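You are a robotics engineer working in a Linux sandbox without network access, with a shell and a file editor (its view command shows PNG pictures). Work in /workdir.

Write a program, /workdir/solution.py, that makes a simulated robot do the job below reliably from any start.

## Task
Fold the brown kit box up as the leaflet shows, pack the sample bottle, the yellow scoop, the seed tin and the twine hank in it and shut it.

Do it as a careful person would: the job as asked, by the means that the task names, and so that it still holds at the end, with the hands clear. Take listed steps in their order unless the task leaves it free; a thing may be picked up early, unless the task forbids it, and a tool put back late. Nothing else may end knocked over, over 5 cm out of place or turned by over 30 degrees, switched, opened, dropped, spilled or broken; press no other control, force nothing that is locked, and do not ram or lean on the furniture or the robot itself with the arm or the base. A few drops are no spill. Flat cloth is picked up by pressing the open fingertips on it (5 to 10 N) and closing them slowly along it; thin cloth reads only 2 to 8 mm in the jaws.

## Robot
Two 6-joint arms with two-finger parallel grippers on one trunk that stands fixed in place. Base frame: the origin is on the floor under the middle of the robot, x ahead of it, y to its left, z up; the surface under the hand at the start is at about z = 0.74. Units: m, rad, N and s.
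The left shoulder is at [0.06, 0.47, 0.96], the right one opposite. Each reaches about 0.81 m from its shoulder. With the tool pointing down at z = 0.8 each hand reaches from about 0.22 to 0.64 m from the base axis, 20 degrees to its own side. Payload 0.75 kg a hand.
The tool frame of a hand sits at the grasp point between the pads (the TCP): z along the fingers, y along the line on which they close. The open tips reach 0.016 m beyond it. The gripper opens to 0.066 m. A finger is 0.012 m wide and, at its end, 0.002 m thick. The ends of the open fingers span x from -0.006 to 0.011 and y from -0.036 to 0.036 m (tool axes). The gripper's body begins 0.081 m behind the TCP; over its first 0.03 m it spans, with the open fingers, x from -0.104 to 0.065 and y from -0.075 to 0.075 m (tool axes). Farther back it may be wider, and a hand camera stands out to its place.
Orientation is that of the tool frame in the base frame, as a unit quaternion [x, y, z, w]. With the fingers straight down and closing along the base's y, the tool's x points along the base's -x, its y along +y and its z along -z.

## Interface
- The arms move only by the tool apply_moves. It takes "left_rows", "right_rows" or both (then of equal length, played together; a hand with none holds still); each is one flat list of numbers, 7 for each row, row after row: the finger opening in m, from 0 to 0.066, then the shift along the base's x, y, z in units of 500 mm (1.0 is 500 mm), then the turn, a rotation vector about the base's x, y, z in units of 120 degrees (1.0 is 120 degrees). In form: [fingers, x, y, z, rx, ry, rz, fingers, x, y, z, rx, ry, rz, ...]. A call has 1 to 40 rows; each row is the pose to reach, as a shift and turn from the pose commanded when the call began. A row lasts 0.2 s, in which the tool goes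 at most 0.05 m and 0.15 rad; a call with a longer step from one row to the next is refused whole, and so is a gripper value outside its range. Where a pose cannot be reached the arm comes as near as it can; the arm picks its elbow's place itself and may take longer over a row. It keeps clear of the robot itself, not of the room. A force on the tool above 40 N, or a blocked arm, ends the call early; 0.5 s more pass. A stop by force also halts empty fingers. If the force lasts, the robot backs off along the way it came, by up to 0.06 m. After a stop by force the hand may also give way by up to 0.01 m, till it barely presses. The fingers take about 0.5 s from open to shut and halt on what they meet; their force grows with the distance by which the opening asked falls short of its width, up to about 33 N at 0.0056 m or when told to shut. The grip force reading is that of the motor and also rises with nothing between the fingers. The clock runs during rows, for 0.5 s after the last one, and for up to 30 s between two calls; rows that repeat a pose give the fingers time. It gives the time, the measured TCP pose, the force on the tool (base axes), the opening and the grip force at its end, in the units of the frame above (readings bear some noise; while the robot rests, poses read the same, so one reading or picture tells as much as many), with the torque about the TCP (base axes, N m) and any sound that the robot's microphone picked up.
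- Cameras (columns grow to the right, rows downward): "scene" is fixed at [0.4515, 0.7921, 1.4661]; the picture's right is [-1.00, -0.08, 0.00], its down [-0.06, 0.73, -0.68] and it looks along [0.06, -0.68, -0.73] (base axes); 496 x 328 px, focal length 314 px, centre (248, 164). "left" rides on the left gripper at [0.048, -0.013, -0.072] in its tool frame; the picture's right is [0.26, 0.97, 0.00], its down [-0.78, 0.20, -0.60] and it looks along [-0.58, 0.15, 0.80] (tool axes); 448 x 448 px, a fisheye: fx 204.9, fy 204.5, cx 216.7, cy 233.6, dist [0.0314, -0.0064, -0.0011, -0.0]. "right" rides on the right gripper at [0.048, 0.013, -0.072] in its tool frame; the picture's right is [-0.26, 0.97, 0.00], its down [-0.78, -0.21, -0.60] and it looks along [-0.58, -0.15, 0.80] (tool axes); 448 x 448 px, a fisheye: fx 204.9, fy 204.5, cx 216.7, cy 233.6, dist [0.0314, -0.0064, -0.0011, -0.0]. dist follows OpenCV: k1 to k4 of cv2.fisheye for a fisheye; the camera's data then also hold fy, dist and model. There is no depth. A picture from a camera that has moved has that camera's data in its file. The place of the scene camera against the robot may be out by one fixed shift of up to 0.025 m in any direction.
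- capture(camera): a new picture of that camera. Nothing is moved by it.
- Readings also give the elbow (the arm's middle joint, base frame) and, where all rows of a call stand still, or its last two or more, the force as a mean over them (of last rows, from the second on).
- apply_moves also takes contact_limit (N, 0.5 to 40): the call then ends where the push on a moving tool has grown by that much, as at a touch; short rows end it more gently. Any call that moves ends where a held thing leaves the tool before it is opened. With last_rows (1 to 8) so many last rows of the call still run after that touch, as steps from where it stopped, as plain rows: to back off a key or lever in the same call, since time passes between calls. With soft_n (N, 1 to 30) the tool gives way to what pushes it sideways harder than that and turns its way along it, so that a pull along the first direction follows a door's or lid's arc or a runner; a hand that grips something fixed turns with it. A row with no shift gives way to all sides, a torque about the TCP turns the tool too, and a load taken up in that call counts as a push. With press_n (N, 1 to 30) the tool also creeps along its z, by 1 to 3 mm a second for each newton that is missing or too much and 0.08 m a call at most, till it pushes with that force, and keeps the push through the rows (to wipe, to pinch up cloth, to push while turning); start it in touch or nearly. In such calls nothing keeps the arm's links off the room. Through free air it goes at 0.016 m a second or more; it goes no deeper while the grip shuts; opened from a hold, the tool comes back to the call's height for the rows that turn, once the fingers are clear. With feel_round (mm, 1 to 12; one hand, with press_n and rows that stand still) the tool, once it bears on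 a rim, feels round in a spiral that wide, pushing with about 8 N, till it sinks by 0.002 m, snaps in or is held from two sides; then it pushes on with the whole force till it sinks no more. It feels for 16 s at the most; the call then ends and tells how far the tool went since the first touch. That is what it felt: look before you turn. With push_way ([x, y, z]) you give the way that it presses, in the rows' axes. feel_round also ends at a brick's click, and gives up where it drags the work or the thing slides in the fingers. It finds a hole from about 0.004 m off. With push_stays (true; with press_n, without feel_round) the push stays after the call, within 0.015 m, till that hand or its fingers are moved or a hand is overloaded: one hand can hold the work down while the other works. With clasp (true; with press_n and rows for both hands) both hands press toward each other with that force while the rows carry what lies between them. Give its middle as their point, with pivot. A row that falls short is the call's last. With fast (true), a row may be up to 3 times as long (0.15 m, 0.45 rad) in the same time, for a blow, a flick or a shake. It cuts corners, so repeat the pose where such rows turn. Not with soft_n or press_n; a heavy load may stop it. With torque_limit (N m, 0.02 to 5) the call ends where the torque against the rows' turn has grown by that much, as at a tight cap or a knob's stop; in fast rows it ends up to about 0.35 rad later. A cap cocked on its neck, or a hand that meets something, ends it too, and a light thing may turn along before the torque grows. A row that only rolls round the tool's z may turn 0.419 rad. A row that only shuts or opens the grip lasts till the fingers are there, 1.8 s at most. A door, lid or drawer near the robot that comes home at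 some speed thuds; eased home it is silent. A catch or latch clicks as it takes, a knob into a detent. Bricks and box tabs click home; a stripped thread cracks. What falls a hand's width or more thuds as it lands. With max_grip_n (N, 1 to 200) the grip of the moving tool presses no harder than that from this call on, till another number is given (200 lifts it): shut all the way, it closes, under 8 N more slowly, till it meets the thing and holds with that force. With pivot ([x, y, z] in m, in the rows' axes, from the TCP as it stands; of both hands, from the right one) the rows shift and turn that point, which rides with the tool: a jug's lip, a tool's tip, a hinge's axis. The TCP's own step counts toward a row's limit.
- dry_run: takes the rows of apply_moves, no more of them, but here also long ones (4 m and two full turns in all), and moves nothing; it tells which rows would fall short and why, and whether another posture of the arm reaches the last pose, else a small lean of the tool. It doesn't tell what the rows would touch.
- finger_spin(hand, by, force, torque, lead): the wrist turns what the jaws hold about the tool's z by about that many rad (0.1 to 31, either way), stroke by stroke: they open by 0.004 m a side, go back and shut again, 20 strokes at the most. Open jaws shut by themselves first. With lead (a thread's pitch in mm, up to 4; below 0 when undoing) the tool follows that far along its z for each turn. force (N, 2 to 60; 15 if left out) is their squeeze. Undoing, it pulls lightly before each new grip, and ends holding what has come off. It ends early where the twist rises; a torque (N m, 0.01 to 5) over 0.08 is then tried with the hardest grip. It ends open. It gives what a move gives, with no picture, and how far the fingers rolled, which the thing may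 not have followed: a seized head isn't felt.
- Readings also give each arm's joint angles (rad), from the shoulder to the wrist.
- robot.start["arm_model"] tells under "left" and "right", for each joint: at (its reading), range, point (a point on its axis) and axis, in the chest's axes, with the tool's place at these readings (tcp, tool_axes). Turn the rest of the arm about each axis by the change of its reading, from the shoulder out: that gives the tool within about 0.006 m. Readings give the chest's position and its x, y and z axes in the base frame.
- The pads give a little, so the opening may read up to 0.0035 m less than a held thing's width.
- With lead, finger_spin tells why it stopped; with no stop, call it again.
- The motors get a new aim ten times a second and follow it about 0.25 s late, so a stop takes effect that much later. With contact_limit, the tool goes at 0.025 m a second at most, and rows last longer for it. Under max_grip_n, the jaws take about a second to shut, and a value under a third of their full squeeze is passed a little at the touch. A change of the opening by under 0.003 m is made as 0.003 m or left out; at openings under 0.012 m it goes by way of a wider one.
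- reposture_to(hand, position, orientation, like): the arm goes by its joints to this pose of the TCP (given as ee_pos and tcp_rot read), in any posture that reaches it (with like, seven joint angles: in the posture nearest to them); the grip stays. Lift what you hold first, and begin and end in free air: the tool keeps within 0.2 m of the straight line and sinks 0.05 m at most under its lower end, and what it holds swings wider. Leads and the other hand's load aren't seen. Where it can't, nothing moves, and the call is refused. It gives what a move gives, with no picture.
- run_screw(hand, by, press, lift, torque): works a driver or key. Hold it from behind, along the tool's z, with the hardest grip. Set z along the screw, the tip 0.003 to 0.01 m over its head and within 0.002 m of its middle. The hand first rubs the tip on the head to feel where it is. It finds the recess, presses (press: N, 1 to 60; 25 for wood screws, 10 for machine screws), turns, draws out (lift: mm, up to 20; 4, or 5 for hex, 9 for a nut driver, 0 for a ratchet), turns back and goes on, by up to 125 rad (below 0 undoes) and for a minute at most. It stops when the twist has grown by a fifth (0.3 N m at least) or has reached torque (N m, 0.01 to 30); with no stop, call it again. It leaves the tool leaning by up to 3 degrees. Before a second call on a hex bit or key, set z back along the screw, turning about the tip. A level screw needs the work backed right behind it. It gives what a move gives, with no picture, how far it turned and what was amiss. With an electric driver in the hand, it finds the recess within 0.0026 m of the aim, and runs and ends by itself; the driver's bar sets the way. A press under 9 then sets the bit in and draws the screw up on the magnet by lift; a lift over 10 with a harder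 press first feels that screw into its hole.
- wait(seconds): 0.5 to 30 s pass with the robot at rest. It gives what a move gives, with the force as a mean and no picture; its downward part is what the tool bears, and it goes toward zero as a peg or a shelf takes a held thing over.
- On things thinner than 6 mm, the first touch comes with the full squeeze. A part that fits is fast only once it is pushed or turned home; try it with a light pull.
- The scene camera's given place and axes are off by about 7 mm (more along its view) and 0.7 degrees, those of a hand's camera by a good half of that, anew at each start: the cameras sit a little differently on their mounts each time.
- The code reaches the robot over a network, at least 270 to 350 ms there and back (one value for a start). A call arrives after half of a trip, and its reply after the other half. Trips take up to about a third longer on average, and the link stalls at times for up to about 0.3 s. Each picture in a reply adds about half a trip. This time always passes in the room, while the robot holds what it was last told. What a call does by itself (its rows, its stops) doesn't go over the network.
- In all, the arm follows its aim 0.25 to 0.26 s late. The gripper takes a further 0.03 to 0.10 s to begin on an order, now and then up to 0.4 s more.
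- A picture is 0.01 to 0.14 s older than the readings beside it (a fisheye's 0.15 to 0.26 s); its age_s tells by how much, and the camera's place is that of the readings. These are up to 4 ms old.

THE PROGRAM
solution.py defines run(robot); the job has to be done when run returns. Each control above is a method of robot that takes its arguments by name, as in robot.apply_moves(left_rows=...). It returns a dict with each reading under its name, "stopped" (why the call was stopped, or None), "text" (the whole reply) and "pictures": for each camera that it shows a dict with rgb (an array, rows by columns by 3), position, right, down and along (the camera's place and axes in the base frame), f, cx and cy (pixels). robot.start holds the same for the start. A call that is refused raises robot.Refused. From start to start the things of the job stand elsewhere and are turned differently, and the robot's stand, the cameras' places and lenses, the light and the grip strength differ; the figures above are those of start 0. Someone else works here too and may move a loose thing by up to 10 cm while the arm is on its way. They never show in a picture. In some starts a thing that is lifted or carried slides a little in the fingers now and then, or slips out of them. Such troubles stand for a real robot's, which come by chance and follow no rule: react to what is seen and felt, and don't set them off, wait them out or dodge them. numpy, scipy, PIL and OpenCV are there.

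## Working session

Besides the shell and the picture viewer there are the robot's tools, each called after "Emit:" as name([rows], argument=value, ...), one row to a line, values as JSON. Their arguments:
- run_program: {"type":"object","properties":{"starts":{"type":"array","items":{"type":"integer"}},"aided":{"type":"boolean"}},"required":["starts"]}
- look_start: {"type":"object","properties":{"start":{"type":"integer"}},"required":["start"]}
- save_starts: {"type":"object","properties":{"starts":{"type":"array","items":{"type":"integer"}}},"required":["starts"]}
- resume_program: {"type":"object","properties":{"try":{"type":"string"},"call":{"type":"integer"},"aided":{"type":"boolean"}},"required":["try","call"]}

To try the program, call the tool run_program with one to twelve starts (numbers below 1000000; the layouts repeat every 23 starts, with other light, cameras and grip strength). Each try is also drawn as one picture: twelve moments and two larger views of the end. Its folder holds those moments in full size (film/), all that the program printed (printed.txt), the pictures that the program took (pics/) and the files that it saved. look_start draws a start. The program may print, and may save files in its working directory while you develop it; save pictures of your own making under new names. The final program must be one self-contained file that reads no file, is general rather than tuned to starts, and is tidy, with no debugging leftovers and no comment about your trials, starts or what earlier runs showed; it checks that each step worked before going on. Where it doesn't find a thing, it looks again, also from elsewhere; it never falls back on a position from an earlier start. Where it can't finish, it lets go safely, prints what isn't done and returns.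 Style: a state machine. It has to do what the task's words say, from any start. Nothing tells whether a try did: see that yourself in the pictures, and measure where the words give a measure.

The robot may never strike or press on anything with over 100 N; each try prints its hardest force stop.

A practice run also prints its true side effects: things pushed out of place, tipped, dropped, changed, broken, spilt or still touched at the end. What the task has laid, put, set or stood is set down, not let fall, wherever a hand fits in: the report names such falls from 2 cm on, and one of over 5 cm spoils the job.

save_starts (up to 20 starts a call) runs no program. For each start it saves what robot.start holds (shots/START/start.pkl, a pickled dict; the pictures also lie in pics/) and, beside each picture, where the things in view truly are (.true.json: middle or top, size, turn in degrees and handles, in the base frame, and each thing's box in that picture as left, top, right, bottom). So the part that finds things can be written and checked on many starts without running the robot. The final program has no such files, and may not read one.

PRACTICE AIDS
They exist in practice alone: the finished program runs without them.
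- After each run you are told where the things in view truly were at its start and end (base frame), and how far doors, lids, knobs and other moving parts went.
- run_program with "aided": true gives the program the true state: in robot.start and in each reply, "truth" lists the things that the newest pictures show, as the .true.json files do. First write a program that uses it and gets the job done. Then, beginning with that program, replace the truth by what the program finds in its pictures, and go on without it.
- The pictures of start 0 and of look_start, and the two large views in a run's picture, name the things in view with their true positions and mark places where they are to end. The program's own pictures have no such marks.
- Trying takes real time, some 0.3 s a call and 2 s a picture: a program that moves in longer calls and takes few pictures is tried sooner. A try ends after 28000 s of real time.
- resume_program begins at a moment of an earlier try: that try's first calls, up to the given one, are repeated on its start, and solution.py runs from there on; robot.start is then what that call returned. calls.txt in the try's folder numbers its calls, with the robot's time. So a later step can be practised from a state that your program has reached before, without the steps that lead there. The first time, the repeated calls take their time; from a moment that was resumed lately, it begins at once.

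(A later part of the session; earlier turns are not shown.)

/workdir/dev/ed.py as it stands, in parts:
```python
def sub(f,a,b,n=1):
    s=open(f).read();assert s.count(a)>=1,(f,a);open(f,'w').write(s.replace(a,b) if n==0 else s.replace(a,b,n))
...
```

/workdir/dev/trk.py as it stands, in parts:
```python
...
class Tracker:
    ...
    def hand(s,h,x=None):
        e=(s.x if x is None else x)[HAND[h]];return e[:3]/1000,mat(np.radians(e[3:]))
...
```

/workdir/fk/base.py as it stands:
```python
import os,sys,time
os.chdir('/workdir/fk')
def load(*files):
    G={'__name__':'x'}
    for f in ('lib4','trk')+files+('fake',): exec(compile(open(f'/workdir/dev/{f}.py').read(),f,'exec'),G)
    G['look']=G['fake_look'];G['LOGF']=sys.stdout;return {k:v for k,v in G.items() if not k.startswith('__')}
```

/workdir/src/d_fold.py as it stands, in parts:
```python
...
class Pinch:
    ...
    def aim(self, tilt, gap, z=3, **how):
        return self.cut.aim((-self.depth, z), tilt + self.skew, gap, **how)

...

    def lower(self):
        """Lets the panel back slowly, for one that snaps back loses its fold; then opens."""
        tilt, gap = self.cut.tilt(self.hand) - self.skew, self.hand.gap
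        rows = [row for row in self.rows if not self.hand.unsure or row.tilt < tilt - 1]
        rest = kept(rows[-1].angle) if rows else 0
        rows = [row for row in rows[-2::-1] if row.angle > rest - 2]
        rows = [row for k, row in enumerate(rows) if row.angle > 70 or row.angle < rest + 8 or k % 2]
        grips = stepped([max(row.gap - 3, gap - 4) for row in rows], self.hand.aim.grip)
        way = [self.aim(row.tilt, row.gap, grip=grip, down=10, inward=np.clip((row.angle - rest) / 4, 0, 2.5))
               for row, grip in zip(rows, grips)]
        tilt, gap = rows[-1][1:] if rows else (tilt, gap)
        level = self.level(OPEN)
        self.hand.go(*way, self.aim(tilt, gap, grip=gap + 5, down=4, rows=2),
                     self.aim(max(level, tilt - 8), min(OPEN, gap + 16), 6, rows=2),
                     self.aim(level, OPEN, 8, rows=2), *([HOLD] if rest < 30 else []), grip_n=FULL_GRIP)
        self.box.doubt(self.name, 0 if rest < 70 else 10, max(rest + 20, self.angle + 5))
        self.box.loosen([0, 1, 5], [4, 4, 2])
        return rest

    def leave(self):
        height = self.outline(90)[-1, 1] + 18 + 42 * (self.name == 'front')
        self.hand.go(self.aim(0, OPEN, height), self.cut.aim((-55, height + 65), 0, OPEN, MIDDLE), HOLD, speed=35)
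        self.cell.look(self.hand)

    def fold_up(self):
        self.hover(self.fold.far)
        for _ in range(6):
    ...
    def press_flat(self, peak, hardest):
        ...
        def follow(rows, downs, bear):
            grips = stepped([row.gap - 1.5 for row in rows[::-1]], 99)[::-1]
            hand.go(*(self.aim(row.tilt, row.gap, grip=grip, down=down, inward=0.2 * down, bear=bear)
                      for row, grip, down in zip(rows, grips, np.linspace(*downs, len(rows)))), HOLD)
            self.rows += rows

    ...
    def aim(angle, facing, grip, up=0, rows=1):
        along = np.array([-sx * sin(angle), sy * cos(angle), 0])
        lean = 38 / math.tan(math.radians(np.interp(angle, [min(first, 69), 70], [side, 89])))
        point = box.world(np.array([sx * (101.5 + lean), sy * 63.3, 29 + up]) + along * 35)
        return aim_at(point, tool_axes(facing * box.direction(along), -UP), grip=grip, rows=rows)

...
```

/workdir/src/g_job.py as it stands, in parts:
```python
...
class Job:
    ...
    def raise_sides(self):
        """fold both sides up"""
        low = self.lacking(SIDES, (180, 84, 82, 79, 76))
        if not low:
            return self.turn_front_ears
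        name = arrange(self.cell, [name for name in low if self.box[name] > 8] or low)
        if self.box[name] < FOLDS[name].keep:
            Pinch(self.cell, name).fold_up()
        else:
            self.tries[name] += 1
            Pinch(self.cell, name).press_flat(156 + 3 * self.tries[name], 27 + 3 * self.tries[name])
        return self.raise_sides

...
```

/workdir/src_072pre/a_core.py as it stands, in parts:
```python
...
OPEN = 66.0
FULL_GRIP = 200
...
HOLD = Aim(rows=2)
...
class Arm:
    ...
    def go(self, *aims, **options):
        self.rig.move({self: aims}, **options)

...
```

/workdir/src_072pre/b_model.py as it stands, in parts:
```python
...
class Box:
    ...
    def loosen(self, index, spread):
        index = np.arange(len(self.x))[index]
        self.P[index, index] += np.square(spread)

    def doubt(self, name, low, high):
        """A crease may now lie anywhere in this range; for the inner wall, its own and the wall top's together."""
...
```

```bash
cd /workdir/fk; python m1.py "one((dict(show=1,trace=[7,8,9,10]),'right side',0))" | tail -32 | cut -c1-210; grep -n "def wrench" -A12 ../dev/fake.py | cut -c1-260; grep -n "stopped\|>40\|> 40" ../dev/fake.py | cut -c1-300
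```

```text
   c7 follow l 52,-0,3.1 103,0,26 e3 F22/16 g55.7/56/0 s96 f-0 b-0 base-Lf-1:13 sideR-Lf1:2
       s102 f-0 b-0 base-Lf-1:14 sideR-Lf1:4 57.2,2.0,3.8 102.1,3.1,26.6 F4,0,13 R7,18,15
       s105 f-0 b-0 base-Lf-1:14 sideR-Lf1:2 57.1,2.0,4.0 99.5,3.0,30.6 F3,1,14 R7,15,17
       s111 f-0 b-0 base-Lf-1:14 sideR-Lf1:3 57.0,2.0,4.1 94.3,2.9,32.6 F3,0,14 R8,16,17
       s117 f-0 b-0 base-Lf-1:13 sideR-Lf1:3 56.9,2.0,4.3 89.1,2.9,33.7 F3,0,14 R8,15,18
       s123 f-0 b-0 base-Lf-1:11 56.9,2.1,4.4 84.1,2.8,33.5 F1,-2,11 R9,14,18
       s129 f-0 b-0 base-fearR:3 base-bearR:4 base-Lf-1:12 front-fearR:2 back-bearR:3 sideR-Lf1:5 57.0,2.3,4.5 80.8,2.9,31.4 F3,-1,14 R9,13,18
       s129 f-0 b-0 base-fearR:3 base-bearR:4 base-Lf-1:11 front-fearR:2 back-bearR:3 sideR-Lf1:5 57.0,2.3,4.5 80.8,2.9,31.5 F2,0,14 R9,16,19
       s129 f-0 b-0 base-fearR:3 base-bearR:4 base-Lf-1:12 front-fearR:2 back-bearR:3 sideR-Lf1:5 57.0,2.3,4.5 80.8,2.9,31.5 F2,1,15 R9,16,19
   c8 follow l 54,1,3.4 78,1,30 e1 F27/19 g36.0/36/0 s129 f-0 b-1 base-fearR:3 base-bearR:4 base-Lf-1:12 front-fearR:2 back-bearR:3 sideR-Lf1:5
       s132 f-2 b-2 base-fearR:12 base-bearR:13 base-Lf-1:11 front-fearR:7 back-bearR:9 sideR-Lf1:8 57.4,2.7,4.4 79.1,3.2,29.3 F4,0,16 R11,17,19
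       s137 f-4 b-5 base-fearR:34 base-bearR:37 base-Lf-1:13 front-fearR:14 back-bearR:16 sideR-Lf1:12 57.9,2.9,4.4 76.9,3.3,26.7 F4,1,18 R11,16,22
       s137 f-5 b-5 base-fearR:37 base-bearR:41 base-Lf-1:18 front-fearR:14 back-bearR:16 sideR-Lf1:14 57.9,2.9,4.4 76.7,3.3,26.6 F6,2,22 R12,17,25
       s139 f-6 b-7 base-fearR:58 base-bearR:64 front-fearR:17 back-bearR:19 sideR-Lf1:20 58.6,3.0,4.9 75.7,3.3,25.6 F5,1,23 R12,16,27
       s140 f-7 b-8 base-fearR:68 base-bearR:74 base-Lf-1:3 front-fearR:17 back-bearR:19 sideR-Lf1:22 58.3,3.0,4.6 75.4,3.3,25.2 F6,2,26 R13,18,30
       s140 f-8 b-8 base-fearR:69 base-bearR:75 base-Lf-1:4 front-fearR:16 back-bearR:17 sideR-Lf1:22 58.3,3.0,4.5 75.4,3.3,25.1 F7,1,25 R14,16,30
       s140 f-8 b-9 base-fearR:69 base-bearR:75 base-Lf-1:5 front-fearR:15 back-bearR:16 sideR-Lf1:21 58.4,3.0,4.5 75.4,3.3,25.1 F7,0,24 R13,16,30
   c9 follow l 55,2,3.4 72,2,24 e2 F36/30 g26.7/24/10 s140 f-9 b-9 base-fearR:69 base-bearR:76 base-Lf-1:5 front-fearR:14 back-bearR:15 sideR-Lf1:21
       s140 f-9 b-10 base-fearR:71 base-bearR:78 base-Lf-1:3 front-fearR:14 back-bearR:15 sideR-Lf1:22 58.4,3.0,4.6 75.4,3.3,25.0 F6,2,27 R5,2,22
       s142 f-10 b-11 base-fearR:96 base-bearR:105 front-fearR:16 back-bearR:17 sideR-Lf1:28 60.4,3.0,7.1 74.8,3.3,24.2 F7,3,30 R-1,-15,20
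       s142 f-11 b-11 base-fearR:102 base-bearR:112 front-fearR:16 back-bearR:16 sideR-Lf1:29 60.0,3.0,6.9 74.7,3.3,23.9 F7,4,31 R-1,-15,22
       s142 f-11 b-12 base-fearR:109 base-bearR:119 front-fearR:15 back-bearR:16 sideR-Lf1:30 59.6,3.0,6.7 74.5,3.3,23.7 F7,4,32 R-0,-14,23
       s143 f-12 b-13 base-fearR:124 base-bearR:135 front-fearR:16 back-bearR:16 sideR-Lf1:33 61.4,3.0,9.1 74.2,3.2,23.2 F8,6,35 R0,-13,26
       s144 f-13 b-14 base-fearR:131 base-bearR:143 front-fearR:15 back-bearR:15 sideR-Lf1:34 60.8,3.0,9.0 74.0,3.2,22.9 F8,6,37 R1,-12,28
       s145 f-14 b-15 base-fearR:139 base-bearR:151 front-fearR:14 back-bearR:13 sideR-Lf1:36 60.2,2.9,9.0 73.8,3.2,22.6 F8,6,38 R1,-12,29
       s145 f-15 b-17 base-fearR:147 base-bearR:160 front-fearR:13 back-bearR:12 sideR-Lf1:37 59.7,2.9,8.6 73.6,3.2,22.2 F8,6,39 R1,-11,31
       s145 f-16 b-18 base-fearR:147 base-bearR:159 front-fearR:11 back-bearR:10 sideR-Lf1:36 59.7,2.9,8.6 73.6,3.1,22.1 F8,6,38 R1,-12,30
   c10 follow l 56,2,7 70,1,21 e6 F32/30 g19.3/14/16 s146 f-19 b-21 base-fearR:146 base-bearR:157 front-fearR:7 back-bearR:4 sideR-Lf1:35
  ! stopped in row 1: the force on the tool passed its limit
   c11 lower l 65,1,14 75,1,25 e0 F7/2 g15.7/16/4 s135 f-9 b-10 base-fearR:19 base-bearR:21 front-fearR:3 back-bearR:1 sideR-Lf1:9
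press_flat right side psi87 r468 c1 t0+16 TROUBLE in row 1: the force on the tool passed its limit

64:    def wrench(s,h):
65-        A=s.A[h];q=s.d.qpos[A['q']];w=np.linalg.solve(jac(h,q).T,-s.shown*SHOWN*A.get('z',0)-bias(q));w[3:]*=0.1
66-        return A.get('ext',0)+w
67-    def true(s,h):
68-        d=s.d;w=np.zeros(6);f=np.zeros(6);own=s.own.setdefault(h,[g for g in range(s.m.ngeom) if s.m.geom(g).name.startswith(h)]);p=d.body(h).xpos
69-        on=np.isin(d.contact.geom,own)
70-        for i in np.flatnonzero(on[:,0]!=on[:,1]):
71-            c=d.contact[i];mujoco.mj_contactForce(s.m,d,i,f);F=c.frame.reshape(3,3).T@f[:3]*(1 if on[i,1] else -1);w+=np.r_[F,np.cross(c.pos-p,F)]
72-        return w
73-    def run(s,T,to={},watch=False):
74-        n=max(1,round(T/0.02));d=s.d;Fs=[];st={h:s.A[h]['qc']+sag(h,s.A[h]['qc']) for h in SH};en={h:to[h]+sag(h,to[h]) if h in to else st[h] for h in SH}
75-        for i in range(1,n+1):
76-            for h,A in s.A.items():
92:        d=s.d;r=dict(clock=round(d.time,1),stopped=stop,text='stopped '+stop if stop else 'clock')
```

```bash
cd /workdir && cat > /tmp/e1.py <<'EOF'
import sys;sys.path.insert(0,'dev')
from ed import *
f='src/d_fold.py'
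sub(f,'''        self.hand.go(*way, self.aim(tilt, gap, grip=gap + 5, down=4, rows=2),
                     self.aim(max(level, tilt - 8), min(OPEN, gap + 16), 6, rows=2),
                     self.aim(level, OPEN, 8, rows=2), *([HOLD] if rest < 30 else []), grip_n=FULL_GRIP)
        self.box.doubt(self.name, 0 if rest < 70 else 10, max(rest + 20, self.angle + 5))
        self.box.loosen([0, 1, 5], [4, 4, 2])
        return rest
''','''        self.box.doubt(self.name, 0 if rest < 70 else 10, max(rest + 20, self.angle + 5))
        self.box.loosen([0, 1, 5], [4, 4, 2])
        try:
            self.hand.go(*way, self.aim(tilt, gap, grip=gap + 5, down=4, rows=2),
                         self.aim(max(level, tilt - 8), min(OPEN, gap + 16), 6, rows=2),
                         self.aim(level, OPEN, 8, rows=2), *([HOLD] if rest < 30 else []), grip_n=FULL_GRIP)
        except Stopped:
            if again:
                raise
            self.lower(again=True)
''')
sub(f,"def lower(self):","def lower(self, again=False):")
sub(f,"inward=0.2 * down, bear=bear)","inward=(0.25 + 0.06 * bear) * down, bear=bear)")
sub('src/g_job.py',"27 + 3 * self.tries[name]","25 + 3 * self.tries[name]")
EOF
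python /tmp/e1.py; grep -n "lower()" src/*.py; cd fk; time python m1.py "study([dict(hard=28),dict(hard=31,start=(76,82))],'right side')"; (time python n1.py 0 | tail -60 | cut -c1-150) 2>&1
```

```text
src/d_fold.py:270:            self.lower()
src/d_fold.py:303:        self.lower()
right side 82^146/-5/-7! 78^139/-0/-0! 92^162/-48/-48 82^147/-10/-14! 84^151/-16/-23! 91^161/-46/-47 82^146/-5/-8! 82^146/-5/-6! F40 t21 {'hard': 28}
right side 91^162/-48/-48 92^162/-48/-48 92^162/-48/-48 92^162/-48/-48 92^163/-48/-48 91^162/-47/-48 92^163/-48/-48 92^162/-48/-48 F34 t23 {'hard': 31, 'start': (76, 82)}
RECOVER in row 2: the force on the tool passed its limit
survey  c390 t712+4 
  ! stopped in row 2: the force on the tool passed its limit
put seed tin r(-25,180,0) c400 t729+1 TROUBLE in row 2: the force on the tool passed its limit
RECOVER in row 2: the force on the tool passed its limit
survey  c404 t737+4 
  ! stopped in row 2: the force on the tool passed its limit
put seed tin r(-25,180,0) c414 t754+1 TROUBLE in row 2: the force on the tool passed its limit
RECOVER in row 2: the force on the tool passed its limit
survey  c418 t762+4 
  ! stopped in row 2: the force on the tool passed its limit
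put seed tin r(-25,180,0) c428 t778+1 TROUBLE in row 2: the force on the tool passed its limit
RECOVER in row 2: the force on the tool passed its limit
survey  c432 t786+4 
  ! stopped in row 2: the force on the tool passed its limit
put seed tin r(-25,180,0) c442 t803+1 TROUBLE in row 2: the force on the tool passed its limit
RECOVER in row 2: the force on the tool passed its limit
survey  c446 t811+4 
  ! stopped in row 2: the force on the tool passed its limit
put seed tin r(-25,180,0) c456 t828+1 TROUBLE in row 2: the force on the tool passed its limit
RECOVER in row 2: the force on the tool passed its limit
survey  c460 t836+4 
  ! stopped in row 2: the force on the tool passed its limit
put seed tin r(-25,180,0) c470 t852+1 TROUBLE in row 2: the force on the tool passed its limit
RECOVER in row 2: the force on the tool passed its limit
survey  c474 t860+4 
  ! stopped in row 2: the force on the tool passed its limit
put seed tin r(-25,180,0) c484 t877+1 TROUBLE in row 2: the force on the tool passed its limit
RECOVER in row 2: the force on the tool passed its limit
survey  c488 t885+4 
  ! stopped in row 2: the force on the tool passed its limit
put seed tin r(-25,180,0) c498 t901+1 TROUBLE in row 2: the force on the tool passed its limit
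RECOVER in row 2: the force on the tool passed its limit
survey  c502 t909+4 
  ! stopped in row 2: the force on the tool passed its limit
put seed tin r(-25,180,0) c512 t926+1 TROUBLE in row 2: the force on the tool passed its limit
RECOVER in row 2: the force on the tool passed its limit
survey  c516 t934+4 
  ! stopped in row 2: the force on the tool passed its limit
put seed tin r(-25,180,0) c526 t951+1 TROUBLE in row 2: the force on the tool passed its limit
RECOVER in row 2: the force on the tool passed its limit
survey  c530 t958+4 
  ! stopped in row 2: the force on the tool passed its limit
put seed tin r(-25,180,0) c540 t975+1 TROUBLE in row 2: the force on the tool passed its limit
RECOVER in row 2: the force on the tool passed its limit
survey  c544 t983+4 
  ! stopped in row 2: the force on the tool passed its limit
put seed tin r(-25,180,0) c554 t1000+1 TROUBLE in row 2: the force on the tool passed its limit
RECOVER in row 2: the force on the tool passed its limit
survey  c558 t1008+4 
  ! stopped in row 2: the force on the tool passed its limit
put seed tin r(-25,180,0) c568 t1024+1 TROUBLE in row 2: the force on the tool passed its limit
RECOVER in row 2: the force on the tool passed its limit
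survey  c572 t1032+4 
  ! stopped in row 2: the force on the tool passed its limit
put seed tin r(-25,180,0) c582 t1049+1 TROUBLE in row 2: the force on the tool passed its limit
RECOVER in row 2: the force on the tool passed its limit
survey  c586 t1057+4 
end t1069 F=88 T=81 I=84 B=42 flap=43 rs=90 rfe=90 rbe=86 rw=90 ls=90 lfe=90 lbe=86 lw=90 


real	1m4.039s
user	1m3.853s
sys	0m0.284s
real	0m14.459s
user	0m27.866s
sys	0m0.119s
```

```bash
cd /workdir/fk; ls -td /tmp/*/ | head -3; grep -n "def make" -A8 new.py | cut -c1-200; d=$(ls -td /tmp/fk*0/ /tmp/w0/ 2>/dev/null| head -1); echo $d; cat /workdir/src/f_goods.py
```

```text
/tmp/bash_jobs.1000/
/tmp/bash_tool_0b7e79c1-1de5-4c47-bb3c-4bab7df04ef1/
/tmp/line_io_timeout_responses/
15:def make(tag='',extra=(),board=(450-250j,0),**kw):
16-    G={'__name__':'new'}
17-    os.makedirs(f'/workdir/fk/w{tag}',exist_ok=True);os.chdir(f'/workdir/fk/w{tag}')
18-    for f in sorted(glob.glob('/workdir/src/[a-g]_*.py'))+['/workdir/src/z_dev.py',*extra]: exec(compile(open(f).read(),f,'exec'),G)
19-    Cell,TRUE,TR=G['Cell'],G['TRUE'],G['TR']
20-    def look(s,*arms,search=None,rocking=False):
21-        s.robot.capture(camera=arms[0].name);b=TRUE['brown kit box'];box=s.box
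22-        box.x[:2]=np.array(b['centre'][:2])*1000;box.x[5]+=G['wrap'](b['yaw']-box.x[5]);box.doubts={}
23-        now=G['truth']()



# ------------------------------------------------------------------------------------------------ the goods
Place = namedtuple('Place', 'centre yaw floor')
WOOD, GREY, WHITE = (228, 186, 128), (168, 166, 150), (245, 245, 232)


def slab(x0, x1, y0, y1):
    return np.array([x0 + 1j * y0, x1 + 1j * y0, x1 + 1j * y1, x0 + 1j * y1])


def oval(x, y, rx, ry):
    return np.array([x + rx * cos(a) + 1j * (y + ry * sin(a)) for a in range(0, 360, 15)])


def tones(rgb):
    """Warmth, greenness and lightness, such that a colour cast only adds to them."""
    logs = np.log(np.asarray(rgb, np.float32) + 25)
    return logs @ np.float32([[1, -0.8, 0.4], [0, 1.6, 0.4], [-1, -0.8, 0.4]])


class Thing:
    """How a thing looks, as coloured prisms (outline, from and to what height, colour), and the means to find it."""

    def __init__(self, length, width, height, parts, grip=0, slot=None):
        self.length, self.width, self.height, self.parts = length, width, height, parts
        self.grip, self.slot = grip, slot  # where along it the jaws take it, and its place in the box

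    def painted(self, ground, slope, scale):
        """Its top view; what lies below its top is shifted as by a camera that looks along the slope."""
        half = np.round((np.array([self.length, self.width]) * 0.58 + 4) * scale).astype(int)
        picture = np.full((6 * half[1] + 3, 6 * half[0] + 3, 3), ground, np.uint8)
        for outline, low, high, colour in self.parts:
            for z, shade in [(z, 0.8) for z in np.arange(low, high, 3)] + [(high, 1)]:
                points = (outline + slope * (z - self.height)) * scale * 3 + complex(*(3 * half + 1))
                cv2.fillConvexPoly(picture, np.int32(np.c_[points.real, points.imag] * 16),
                                   [c * shade for c in colour], shift=4)
        return picture

    def match(self, view, eye, place, reach, scale):
        """Lays the painting over the picture as it would look from above; gives the best likeness and its place."""
        z, turn = place.floor + self.height, spin(place.yaw)
        slope = (place.centre - complex(*eye[0][:2])) / turn / max(eye[0][2] - z, 40) * (reach < 60)
        paintings = [self.painted(ground, slope, scale) for ground in ((WOOD, GREY) if self.height else (GREY,))]
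        shape, rim = np.uint8((paintings[-1] != GREY).any(2)), np.ones((round(self.length * scale / 2.4) | 1,) * 2)
        weight = np.float32(cv2.dilate(shape, rim) - cv2.erode(shape, rim) * (self.height == 0))[1::3, 1::3]
        (h, w), room, weight = weight.shape, int(reach * scale), weight / weight.sum()
        x, y = (np.arange(-(n // 2) - room, n // 2 + room + 1) / scale for n in (w, h))
        flat = place.centre + turn * (x + 1j * y[:, None])
        pixels = view.project(np.dstack([flat.real, flat.imag, np.full(flat.shape, z)]), eye).astype(np.float32)
        plan = cv2.remap(view.without_fingers, pixels[..., 0], pixels[..., 1], cv2.INTER_LINEAR, borderValue=BLANK)
        plan = cv2.GaussianBlur(tones(plan), (0, 0), 0.8)
        plan -= plan.mean((0, 1))
        spread = (cv2.filter2D(plan * plan, -1, weight) - cv2.filter2D(plan, -1, weight) ** 2).sum(2)
        spread, weight, likeness = spread[h // 2:-(h // 2), w // 2:-(w // 2)], weight[..., None], -1
        for painting in paintings:
            painting = cv2.GaussianBlur(tones(painting), (0, 0), 3)[1::3, 1::3]
            painting = painting - (painting * weight).sum((0, 1))
            likeness = np.maximum(likeness, 2 * cv2.matchTemplate(plan, painting * weight, cv2.TM_CCORR)
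                                  / (spread + (painting ** 2 * weight).sum()))
        i, j = np.unravel_index(likeness.argmax(), likeness.shape)
        return likeness[i, j], place._replace(centre=flat[i + h // 2, j + w // 2])

    def find(self, view, eye, near, reach, turn=180):
        """The likeness and place of the best match within reach and turn of a place."""
        scale, found = 34 / self.length, []
        rough = sorted((self.match(view, eye, near._replace(yaw=near.yaw + t), reach, scale)
                        for t in np.arange(-turn, turn + 1, 12)), key=lambda match: -match[0])
        starts = [rough[0][1]] + [place for _, place in rough if abs(place.centre - rough[0][1].centre) > 25
                                  or abs(wrap(place.yaw - rough[0][1].yaw)) > 30][:2]
        for place in starts:
            for step in (8, 4, 2, 1):
                likeness, place = max((self.match(view, eye, place._replace(yaw=place.yaw + t), self.length / 9, scale * 3)
                                       for t in (-step, 0, step)), key=lambda match: match[0])
            found.append((likeness, place))
        return max(found, key=lambda match: match[0])


BOARD = Thing(250, 190, 0, [(slab(-125, 125, -95, 95), 0, 0, WOOD), (slab(-125, 125, 87, 95), 0, 0, (205, 150, 95))])
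GOODS = {
    'sample bottle': Thing(79, 36, 19, [
        (slab(21, 39.5, -8.5, 8.5), 4, 15, (55, 48, 42)), (slab(-39.5, 21.5, -17.5, 17.5), 3, 16, (115, 220, 190)),
        (slab(-33.5, 15.5, -12, 12), 19, 19, WHITE), (slab(-33.5, 14, 6.5, 12), 19, 19, (185, 145, 190)),
        (slab(-31, 13, -0.5, 4), 19, 19, (185, 195, 175))], -8, -38 - 23j),
    'yellow scoop': Thing(88, 40, 19, [
        (oval(-24, 0, 16, 16), 0, 10, (235, 200, 60)), (oval(-24, 0, 20, 20), 16, 19, (248, 228, 105)),
        (slab(-6, 44, -6.5, 6.5), 17, 19, (248, 228, 105)), (oval(-24, 0, 17, 17), 19, 19, (200, 160, 30)),
        (oval(-24, 0, 10, 10), 8, 8, (215, 180, 75))], -24, 36 + 27j),
    'seed tin': Thing(60, 44, 18, [
        (slab(-30, 30, -22, 22), 0, 18, (115, 155, 80)), (slab(-26, 26, -18, 18), 18, 18, WHITE),
        (oval(-15, 1, 8, 11), 18, 18, (135, 185, 100)), (slab(-3, 21, -3, 2), 18, 18, (165, 180, 145)),
        (slab(1, 17, 6, 12), 18, 18, (185, 195, 165))], 0, -51 + 27j),
    'twine hank': Thing(62, 35, 18, [
        (slab(-31, 31, -15, 15), 9, 9, (248, 232, 208)), (slab(-22, 22, -17, 17), 4, 15, (192, 143, 82))], 0, 47 - 23j)}


def find_board(cell):
    for arm, centre in ((cell.left, 430), (cell.right, 450 - 200j), (cell.right, 500 - 50j), (cell.right, 400 - 320j)):
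        cell.overlook(arm, centre)
        view = cell.view(arm)
        likeness, place = BOARD.find(view, cell.box.eye(view, cell.box.x), Place(450 - 160j, 0, TABLE + 10), 250)
        if arm is cell.right:
            cell.park(arm)
        if likeness > 0.5:
            return place
    raise Trouble('the goods board is not to be found')


class Grasp(namedtuple('Grasp', 'lean facing skew')):
    """Jaws across a good: the hand leans along it for reach, and may stand askew where it only moves it nearer."""

    def aim(self, good, place, up=0, grip=None, rows=1):
        R = about_z(math.radians(place.yaw + self.facing + self.skew)) @ about_y(math.radians(self.lean)) @ DOWNWARD
        at = place.centre + spin(place.yaw) * good.grip
        return aim_at(np.array([at.real, at.imag, place.floor + 10 + up]), R, TIPS - 6 * UP, grip, rows)

    def strain(self, arm, good, place):
        """How awkward this grasp is for an arm; endless where it is out of reach."""
        path = [self.aim(good, place, 70), self.aim(good, place)]
        if arm.margin(path) < 0.07:
            return math.inf
        return abs(self.lean) + 1.5 * abs(self.skew) + 8 * abs(arm.joints_for(path[1])[5]) + 1.5 * abs(self.lean > 15)


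STRAIGHT = [Grasp(lean, facing, 0) for lean in range(-25, 26, 5) for facing in (0, 180)]
ASKEW = [Grasp(lean, facing, skew) for lean in range(-45, 31, 5) for facing in (0, 180) for skew in range(-30, 31, 10)]


class Packer:
    """The left hand puts the goods in the box. What it cannot take squarely is first set down where it can."""
    CARRY = 60  # how high above the table a good is carried

    def __init__(self, cell):
        self.cell, self.box = cell, cell.box
        self.places, self.packed = {}, set()

    def in_box(self, points):
        return (points - self.box.centre) / spin(self.box.yaw)

    def floor_at(self, centre):
        local = self.in_box(centre)
        if abs(local.real) < 100 and abs(local.imag) < 66:
            return TABLE + THICK
        return TABLE + 10 * (self.cell.off_board(centre) < 0)

    def spot(self, view, name, near, reach, turn=180):
        """Notes where a good shows in a picture, and tells whether it does."""
        eye = self.box.eye(view, self.box.x)
        likeness, place = GOODS[name].find(view, eye, near, reach, turn)
        if self.floor_at(place.centre) != place.floor:
            likeness, place = GOODS[name].find(view, eye, place._replace(floor=self.floor_at(place.centre)), 20, 12)
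        if likeness > 0.66:
            self.places[name] = place
        return likeness > 0.66

    def search(self):
        """Looks from above, from one place after another, for the goods whose place is not known."""
        cell, board = self.cell, self.cell.board.centre
        for arm, centre in ((cell.right, board), (cell.right, board + 40 + 70j), (cell.left, self.box.centre),
                            (cell.left, 430 + 30j), (cell.right, board - 40 - 70j), (cell.left, self.box.centre + 90j)):
            missing = [name for name in GOODS if name not in self.places]
            if not missing:
                return
            cell.take_over(arm)
            cell.overlook(arm, centre)
            view = cell.view(arm)
            for name in missing:
                self.spot(view, name, Place(centre, 0, self.floor_at(centre)), 190)
        if len(self.places) < len(GOODS):
            raise Trouble('a good is not to be found')

    def slots(self, name):
        centre = self.box.centre + spin(self.box.yaw) * GOODS[name].slot
        return [Place(centre, self.box.yaw + flip, TABLE + THICK) for flip in (0, 180)]

    def straight_grasp(self, name, place):
        """The left hand's best grasp for taking a good from a place into its slot, and its strain."""
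        left, good = self.cell.left, GOODS[name]
        strains = [grasp.strain(left, good, place) for grasp in STRAIGHT]
        return min(((strain + min(grasp.strain(left, good, slot) for slot in self.slots(name)) / 2, grasp)
                    for strain, grasp in zip(strains, STRAIGHT) if strain < math.inf), default=(math.inf, None))

    def plan(self, name):
        """The strain, the arm and the grasp for a good's next move, and whether that ends in the box."""
        cell, place = self.cell, self.places[name]
        strain, grasp = self.straight_grasp(name, place)
        if grasp and strain < math.inf:
            return strain - 100 * (strain < 60), cell.left, grasp, True
        return min(((grasp.strain(arm, GOODS[name], place) + 30, arm, grasp, False)
                    for arm in (cell.right, cell.left) for grasp in ASKEW), key=lambda plan: plan[0])

    def relay_place(self, name, arm, grasp):
        """A free place, wholly on the board or off it, that suits both this grasp and the left hand's next one."""
        cell, good = self.cell, GOODS[name]
        x, y, yaws = (a.ravel() for a in np.meshgrid(np.arange(345, 540, 15), np.arange(-120, 130, 15), np.arange(0, 360, 20)))
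        centres = x + 1j * y
        corners = centres[:, None] + spin(yaws)[:, None] * slab(-good.length / 2, good.length / 2, -32, 32)
        off, local = cell.off_board(corners), self.in_box(corners)
        free = ((off.min(1) > 12) | (off.max(1) < -10)) & (np.maximum(abs(local.real) - 135, -100 - local.imag).min(1) > 0)
        for other, place in self.places.items():
            local = (np.c_[corners, centres] - place.centre) / spin(place.yaw)
            free &= (other == name) | (np.maximum(abs(local.real) - GOODS[other].length / 2, abs(local.imag) - 22).min(1) > 12)
        far = np.maximum(abs(centres - complex(*cell.left.shoulder[:2])), abs(centres - complex(*arm.shoulder[:2])) - 2 * abs(grasp.lean))
        best = math.inf, None
        for k in np.flatnonzero(free)[np.argsort(far[free], kind='stable')][:400]:
            place = Place(centres[k], yaws[k], self.floor_at(centres[k]))
            strain = grasp.strain(arm, good, place) + abs(wrap(yaws[k] - self.places[name].yaw)) / 12 + far[k] / 10
            if strain < best[0]:
                best = min(best, (strain + self.straight_grasp(name, place)[0], place), key=lambda choice: choice[0])
        return best[1]

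    def next_good(self):
        """The good that is easiest to move, of those that have somewhere to go."""
        plans = {name: self.plan(name) for name in GOODS if name not in self.packed}
        for name in sorted(plans, key=lambda name: plans[name][0]):
            _, arm, grasp, final = plans[name]
            if final or self.relay_place(name, arm, grasp):
                return name
        for name in plans:
            del self.places[name]
        raise Trouble('no good can be moved')

    def holds(self, arm, name):
        if not -9 < arm.gap - GOODS[name].width < 10:
            self.places.pop(name, None)
            raise Trouble(f'the {name} is not in the jaws')

    def hover(self, name):
        """Brings a hand over a good and looks whether it still lies there."""
        for _ in range(4):
            strain, arm, grasp, final = self.plan(name)
            if strain == math.inf:
                break
            self.cell.take_over(arm)
            near = self.places.pop(name)
            arm.travel(grasp.aim(GOODS[name], near, 65, OPEN), self.cell.clear_height(arm))
            view = self.cell.view(arm)
            if not (self.spot(view, name, near, 35, 12) or self.spot(view, name, near, 130)):
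                break
            place = self.places[name]
            if abs(place.centre - near.centre) < 16 and abs(wrap(place.yaw - near.yaw)) < 15 and \
                    grasp.strain(arm, GOODS[name], place) < math.inf:
                return arm, grasp, final
        self.places.pop(name, None)
        raise Trouble(f'the {name} is not where a hand can take it')

    def pick(self, name, arm, grasp):
        good, place = GOODS[name], self.places[name]
        opening = good.width + (9 if place.floor == TABLE + THICK else 22 + abs(grasp.skew))
        arm.go(grasp.aim(good, place, 45, opening), grasp.aim(good, place, 12), grasp.aim(good, place, rows=3), HOLD, speed=16)
        arm.go(Aim(grip=0), HOLD, grip_n=10)
        self.holds(arm, name)
        arm.go(grasp.aim(good, place, TABLE + self.CARRY - place.floor), speed=15)
        self.holds(arm, name)

    def slid(self, name, arm, grasp, place):
        """How far along the jaws a held good lies from where it should, with the hand over this place."""
        good, view = GOODS[name], self.cell.view(arm)
        shift = arm.pose()[0] - grasp.aim(good, place).p
        held = Place(place.centre + complex(*shift[:2]), place.yaw, place.floor + shift[2])
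        likeness, seen = good.find(view, self.box.eye(view, self.box.x), held, 16, 0)
        return ((seen.centre - held.centre) / spin(place.yaw)).real if likeness > 0.55 else 0

    def put(self, name, arm, grasp, place):
        """Sets the held good down; the place is asked for anew once the hand is over it."""
        good = GOODS[name]
        arm.travel(grasp.aim(good, place(), TABLE + self.CARRY - place().floor), 0)
        self.holds(arm, name)
        if place().floor == TABLE + THICK:
            self.cell.look(arm)
        along = self.slid(name, arm, grasp, place())
        aimed = place()._replace(centre=place().centre - spin(place().yaw) * along)
        arm.go(grasp.aim(good, aimed, 50), grasp.aim(good, aimed, 24), speed=14)
        arm.go(grasp.aim(good, aimed, 6, rows=3), grasp.aim(good, aimed, -2.5, rows=3), HOLD)
        self.holds(arm, name)
        self.places[name] = place()
        arm.go(grasp.aim(good, aimed, -1, arm.gap + 7, 3), HOLD, grasp.aim(good, aimed, 22, rows=3),
               grasp.aim(good, aimed, 50), grasp.aim(good, aimed, 75, OPEN), HOLD, speed=18, grip_n=FULL_GRIP)

    def check(self, view, names):
        """Counts as packed those of these goods that show inside the box, clear of where the lid's flaps go."""
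        for name in names:
            self.packed.discard(name)
            near, good = self.places.pop(name), GOODS[name]
            if self.spot(view, name, near, 30, 12):
                place = self.places[name]
                corners = self.in_box(place.centre + spin(place.yaw) * np.concatenate([part[0] for part in good.parts]))
                if abs(corners.real).max() < 92 and -49 < corners.imag.min() and corners.imag.max() < 62:
                    self.packed.add(name)

    def all_in(self):
        """A last look at all the goods together."""
        left = self.cell.left
        left.travel(left.aim._replace(p=self.box.world((0, 0, 110)), grip=OPEN), 0)
        self.cell.look(left)
        self.check(self.cell.view(left), list(GOODS))
        return len(self.packed) == len(GOODS)

    def move_one(self):
        self.search()
        name = self.next_good()
        arm, grasp, final = self.hover(name)
        if final:
            flip = np.argmin([grasp.strain(arm, GOODS[name], slot) for slot in self.slots(name)])
            self.pick(name, arm, grasp)
            self.put(name, arm, grasp, lambda: self.slots(name)[flip])
            self.cell.look(arm)
            self.check(self.cell.view(arm), [name])
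        elif relay := self.relay_place(name, arm, grasp):
            self.pick(name, arm, grasp)
            self.put(name, arm, grasp, lambda: relay)
```

```bash
cd /workdir/fk; head -48 w0/out.txt | cut -c1-110; grep -n -B8 -m1 "put seed tin r.*TROUBLE" w0/det.txt | cut -c1-140
```

```text
drag  c3 t4+7 
fold_up left side psi108 r408 c8 t12+38 ls=77 
press_flat left side psi107 r407 c32 t49+22 ls=92 lfe=-48 lbe=-48 
carry  c44 t71+9 ls=90 
fold_up right side psi88 r472 c49 t80+38 rs=77 
press_flat right side psi87 r473 c73 t118+22 rs=92 rfe=-48 rbe=-48 
carry  c85 t140+10 rs=90 
turn_ear right front ear c95 t158+16 rfe=92 
turn_ear left front ear c102 t174+20 lfe=92 
fold_up inner psi69 r427 c109 t194+34 T=24 
curl inner c130 t228+18 T=52 
fold_up front psi74 r415 c138 t246+29 F=46 
  ! heard: click, click
roll  c155 t275+26 F=88 T=80 I=87 
turn_ear right back ear c172 t301+19 rbe=91 
turn_ear left back ear c179 t320+20 lbe=91 
carry  c189 t346+12 
fold_up right wing psi85 r490 c194 t358+39 rw=95 
carry  c218 t397+9 
fold_up left wing psi87 r482 c223 t406+39 lw=95 
carry  c247 t445+11 
fold_up flap psi80 r417 c258 t467+34 flap=45 
raise_back  c280 t501+16 B=41 rbe=89 
put twine hank r(0,180,0) c294 t535+9 
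put twine hank l(0,0,0) c304 t558+10 
  ! stopped in row 2: the force on the tool passed its limit
put seed tin r(-25,180,0) c316 t582+1 TROUBLE in row 2: the force on the tool passed its limit
RECOVER in row 2: the force on the tool passed its limit
survey  c320 t590+4 
  ! stopped in row 2: the force on the tool passed its limit
put seed tin r(-25,180,0) c330 t606+1 TROUBLE in row 2: the force on the tool passed its limit
RECOVER in row 2: the force on the tool passed its limit
survey  c334 t614+4 
  ! stopped in row 2: the force on the tool passed its limit
put seed tin r(-25,180,0) c344 t631+1 TROUBLE in row 2: the force on the tool passed its limit
RECOVER in row 2: the force on the tool passed its limit
survey  c348 t639+4 
  ! stopped in row 2: the force on the tool passed its limit
put seed tin r(-25,180,0) c358 t655+1 TROUBLE in row 2: the force on the tool passed its limit
RECOVER in row 2: the force on the tool passed its limit
survey  c362 t663+4 
  ! stopped in row 2: the force on the tool passed its limit
put seed tin r(-25,180,0) c372 t680+1 TROUBLE in row 2: the force on the tool passed its limit
RECOVER in row 2: the force on the tool passed its limit
survey  c376 t688+4 
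  ! stopped in row 2: the force on the tool passed its limit
put seed tin r(-25,180,0) c386 t705+1 TROUBLE in row 2: the force on the tool passed its limit
RECOVER in row 2: the force on the tool passed its limit
326- # move_one 380,206,-16 t0 strip-tab1:16 strip-tab-1:16 inner-fearR:5 inner-fearL:5
327-   c311 rise l 48,-55,168 47,11,169 e1 F8/-8 g66.0/66/0  strip-tab1:16 strip-tab-1:16 inner-fearR:5 inner-fearL:5
328-   c313 hover r 196,-168,79 132,-187,79 e0 F30/-1 g66.0/66/0  strip-tab1:16 strip-tab-1:16 inner-fearR:5 inner-fearL:5
329-   c314 pick r 195,-168,14 132,-187,14 e1 F10/3 g66.0/66/0  strip-tab1:16 strip-tab-1:16 inner-fearR:5 inner-fearL:5
330-   c315 pick r 164,-178,14 164,-178,14 e1 F10/3 g0.0/0/0  strip-tab1:16 strip-tab-1:16 inner-fearR:5 inner-fearL:5
331-   c316 pick r 164,-177,65 164,-177,65 e1 F9/-8 g-0.0/0/0  strip-tab1:16 strip-tab-1:16 inner-fearR:5 inner-fearL:5
332-  ! stopped in row 2: the force on the tool passed its limit
333-   c317 put r 155,-176,66 155,-176,66 e0 F24/-4 g0.0/0/0  strip-tab1:16 strip-tab-1:16 inner-fearR:5 inner-fearL:5
334:put seed tin r(-25,180,0) c316 t582+1 TROUBLE in row 2: the force on the tool passed its limit
```

```bash
cd /workdir; ls -d */069* | head -20; d=$(ls -d */069_start1); grep -n -m3 -B3 -A6 "other arm" $d/det.txt | cut -c1-200 | head -40
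```

```text
runs/069_start0
runs/069_start1
runs/069_start10
runs/069_start17
runs/069_start19
runs/069_start2
runs/069_start3
runs/069_start4
runs/069_start5
runs/069_start6
runs/069_start7
runs/069_start8
646-   c605 turn_ear l 120,96,66 94,100,66 e2 F8/7 g25.7/26/0
647- #113 turn_ear  400,256,156 d-3,-1,-0 t0 0.2s
648-   c607 turn_ear l 107,97,28 105,98,28 e1 F6/5 g2.3/0/13
649:  ! stopped in row 10 (left hand): the arm was blocked (hand on the other arm); the commanded 
650-   c609 press_again r -26,152,7 4,150,7 e11 F24/23 g30.4/30/0
651-   c609 turn_ear l 85,102,29 83,100,29 e0 F10/1 g2.3/2/12
652-turn_ear right back ear c604 t1160+14 TROUBLE stopped in row 10 (left hand): the arm was blocked (
653-RECOVER stopped in row 10 (left hand): the arm was blocked
654-   c610 rise l 94,108,71 73,96,71 e2 F9/-9 g24.4/24/0
655-   c611 overlook l 95,107,176 73,96,177 e2 F9/-9 g24.4/24/0
--
659-   c615 turn_ear l 104,101,61 80,93,61 e3 F5/5 g25.7/26/0
660- #115 turn_ear  398,256,159 d-4,-1,0 t0 0.2s
661-   c617 turn_ear l 97,98,28 95,98,28 e2 F4/4 g2.3/0/13
662:  ! stopped in row 8 (left hand): the arm was blocked (hand on the other arm); the commanded p
663-   c619 press_again r -23,152,7 7,148,8 e15 F20/19 g31.0/30/2
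664-   c619 turn_ear l 87,99,29 85,98,29 e1 F8/-2 g2.3/2/13
665-turn_ear right back ear c614 t1182+15 TROUBLE stopped in row 8 (left hand): the arm was blocked (h
666-RECOVER stopped in row 8 (left hand): the arm was blocked 
667-   c620 rise l 98,106,68 76,94,68 e2 F10/-9 g24.8/24/0
668-   c621 overlook l 96,105,172 74,94,172 e2 F9/-9 g24.8/24/0
--
672-   c625 turn_ear l 102,101,62 77,93,61 e3 F7/5 g26.4/26/0
673- #117 turn_ear  396,256,161 d-5,-1,-0 t0 B=-2(+6) L=1(-7) 0.2s
674-   c627 turn_ear l 97,96,26 95,96,26 e4 F4/3 g2.3/0/12
675:  ! stopped in row 7 (left hand): the arm was blocked (hand on the other arm); the commanded p
676-   c629 press_again r -23,153,7 8,149,8 e17 F22/21 g30.7/30/1
677-   c629 turn_ear l 89,98,28 87,97,28 e1 F6/0 g2.3/2/13
678-turn_ear right back ear c624 t1204+14 TROUBLE stopped in row 7 (left hand): the arm was blocked (h
679-RECOVER stopped in row 7 (left hand): the arm was blocked 
680-   c630 rise l 99,104,69 77,93,69 e1 F9/-9 g24.1/24/0
681-   c631 overlook l 99,102,171 77,91,171 e3 F9/-9 g24.1/24/0
```

```bash
cd /workdir/runs; for s in 3 17; do echo == $s; cut -c1-150 069_start$s/out.txt | tail -12; grep "^ #" 069_start$s/det.txt | tail -14 | cut -c1-120; done
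```

```text
== 3
    ~~~~~~~~~~~~~^^^^^^^^^^^^^^^^^^^^^^^^^^^^^^^^^^^^^^^^^^^^^^^^^^^^^^^^^^^^^^
                  orientation=Rotation.from_matrix(R).as_quat().tolist(), like=np.insert(q, 2, 0).tolist())
                  ^^^^^^^^^^^^^^^^^^^^^^^^^^^^^^^^^^^^^^^^^^^^^^^^^^^^^^^^^^^^^^^^^^^^^^^^^^^^^^^^^^^^^^^^^
  File "solution.py", line 319, in call
    self.reply = getattr(self.robot, tool)(**arguments)
                 ~~~~~~~~~~~~~~~~~~~~~~~~~^^^^^^^^^^^^^
  File "solution.py", line 2267, in f
    if CELL[0].reply['clock']>OPT.get('cap',1700): raise SystemError('time cap')
                                                   ^^^^^^^^^^^^^^^^^^^^^^^^^^^^^
SystemError: time cap

end t521 ttle:-46,-29,12,4 coop:39,24,12,-1  tin:-51,23,12,1 hank:47,-26,12,0
 #64 spot e hank 0.49 317,-38,171,750 r190 d-62,-310,69 z752 t0
 #64 spot e hank 0.51 315,-27,179,740 r20 d-64,-299,77 z752 t0
 #65 spot e hank 0.69 365,263,91,743 r190 d-14,-9,-11 z752 t0
 #66 spot e hank 0.64 375,266,101,743 r35 d-4,-6,-1 z752 t0
 #66 spot e hank 0.64 375,266,-79,743 r130 d-4,-6,179 z752 t0
 #67 survey  386,316,-79 d-9,-7,-1 t0 0.2s
 #68 spot e hank 0.58 232,-25,44,750 r190 d-147,-297,-58 z752 t0
 #68 spot e hank 0.58 225,-20,44,740 r20 d-154,-292,-58 z752 t0
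 #69 spot e hank 0.45 433,-1,157,750 r190 d54,-273,55 z752 t0
 #70 spot e hank 0.65 258,544,165,743 r190 d-121,272,63 z752 t0
 #70 spot e hank 0.65 258,547,165,740 r20 d-121,275,63 z752 t0
 #71 spot e hank 0.58 270,231,-172,740 r190 d-109,-41,86 z752 t0
 #72 spot e hank 0.64 241,-26,-171,750 r190 d-138,-298,87 z752 t0
 #72 spot e hank 0.64 235,-20,-175,740 r20 d-144,-292,83 z752 t0
== 17
    ~~~~~~~~~~~~~^^^^^^^^^^^^^^^^^^^^^^^^^^^^^^^^^^^^^^^^^^^^^^^^^^^^^^^^^^^^^^
                  orientation=Rotation.from_matrix(R).as_quat().tolist(), like=np.insert(q, 2, 0).tolist())
                  ^^^^^^^^^^^^^^^^^^^^^^^^^^^^^^^^^^^^^^^^^^^^^^^^^^^^^^^^^^^^^^^^^^^^^^^^^^^^^^^^^^^^^^^^^
  File "solution.py", line 319, in call
    self.reply = getattr(self.robot, tool)(**arguments)
                 ~~~~~~~~~~~~~~~~~~~~~~~~~^^^^^^^^^^^^^
  File "solution.py", line 2267, in f
    if CELL[0].reply['clock']>OPT.get('cap',1700): raise SystemError('time cap')
                                                   ^^^^^^^^^^^^^^^^^^^^^^^^^^^^^
SystemError: time cap

end t522 ttle:-35,-25,12,0 coop:38,25,12,0  tin:-48,27,12,1 hank:47,-25,12,0
 #61 spot e hank 0.41 482,-83,138,750 r190 d-38,-406,109 z752 t0
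 #62 spot e hank 0.55 828,-59,121,750 r190 d308,-382,92 z752 t0
 #62 spot e hank 0.55 844,-54,120,740 r20 d324,-377,91 z752 t0
 #63 spot e hank 0.67 512,322,36,743 r190 d-8,-1,7 z752 t0
 #64 spot e hank 0.60 515,317,28,743 r35 d-5,-6,-1 z752 t0
 #64 spot e hank 0.60 515,317,-152,743 r130 d-5,-6,179 z752 t0
 #65 survey  458,319,30 d-9,-3,1 t0 0.2s
 #66 spot e hank 0.45 814,-115,-63,750 r190 d294,-438,-92 z752 t0
 #66 spot e hank 0.55 833,-111,-85,740 r20 d313,-434,-114 z752 t0
 #67 spot e hank 0.55 810,-63,112,750 r190 d290,-386,83 z752 t0
 #67 spot e hank 0.54 824,-56,103,740 r20 d304,-379,74 z752 t0
 #68 spot e hank 0.66 512,321,37,743 r190 d-8,-2,8 z752 t0
 #69 spot e hank 0.60 515,317,27,743 r35 d-5,-6,-2 z752 t0
 #69 spot e hank 0.60 515,317,27,743 r130 d-5,-6,-2 z752 t0
```

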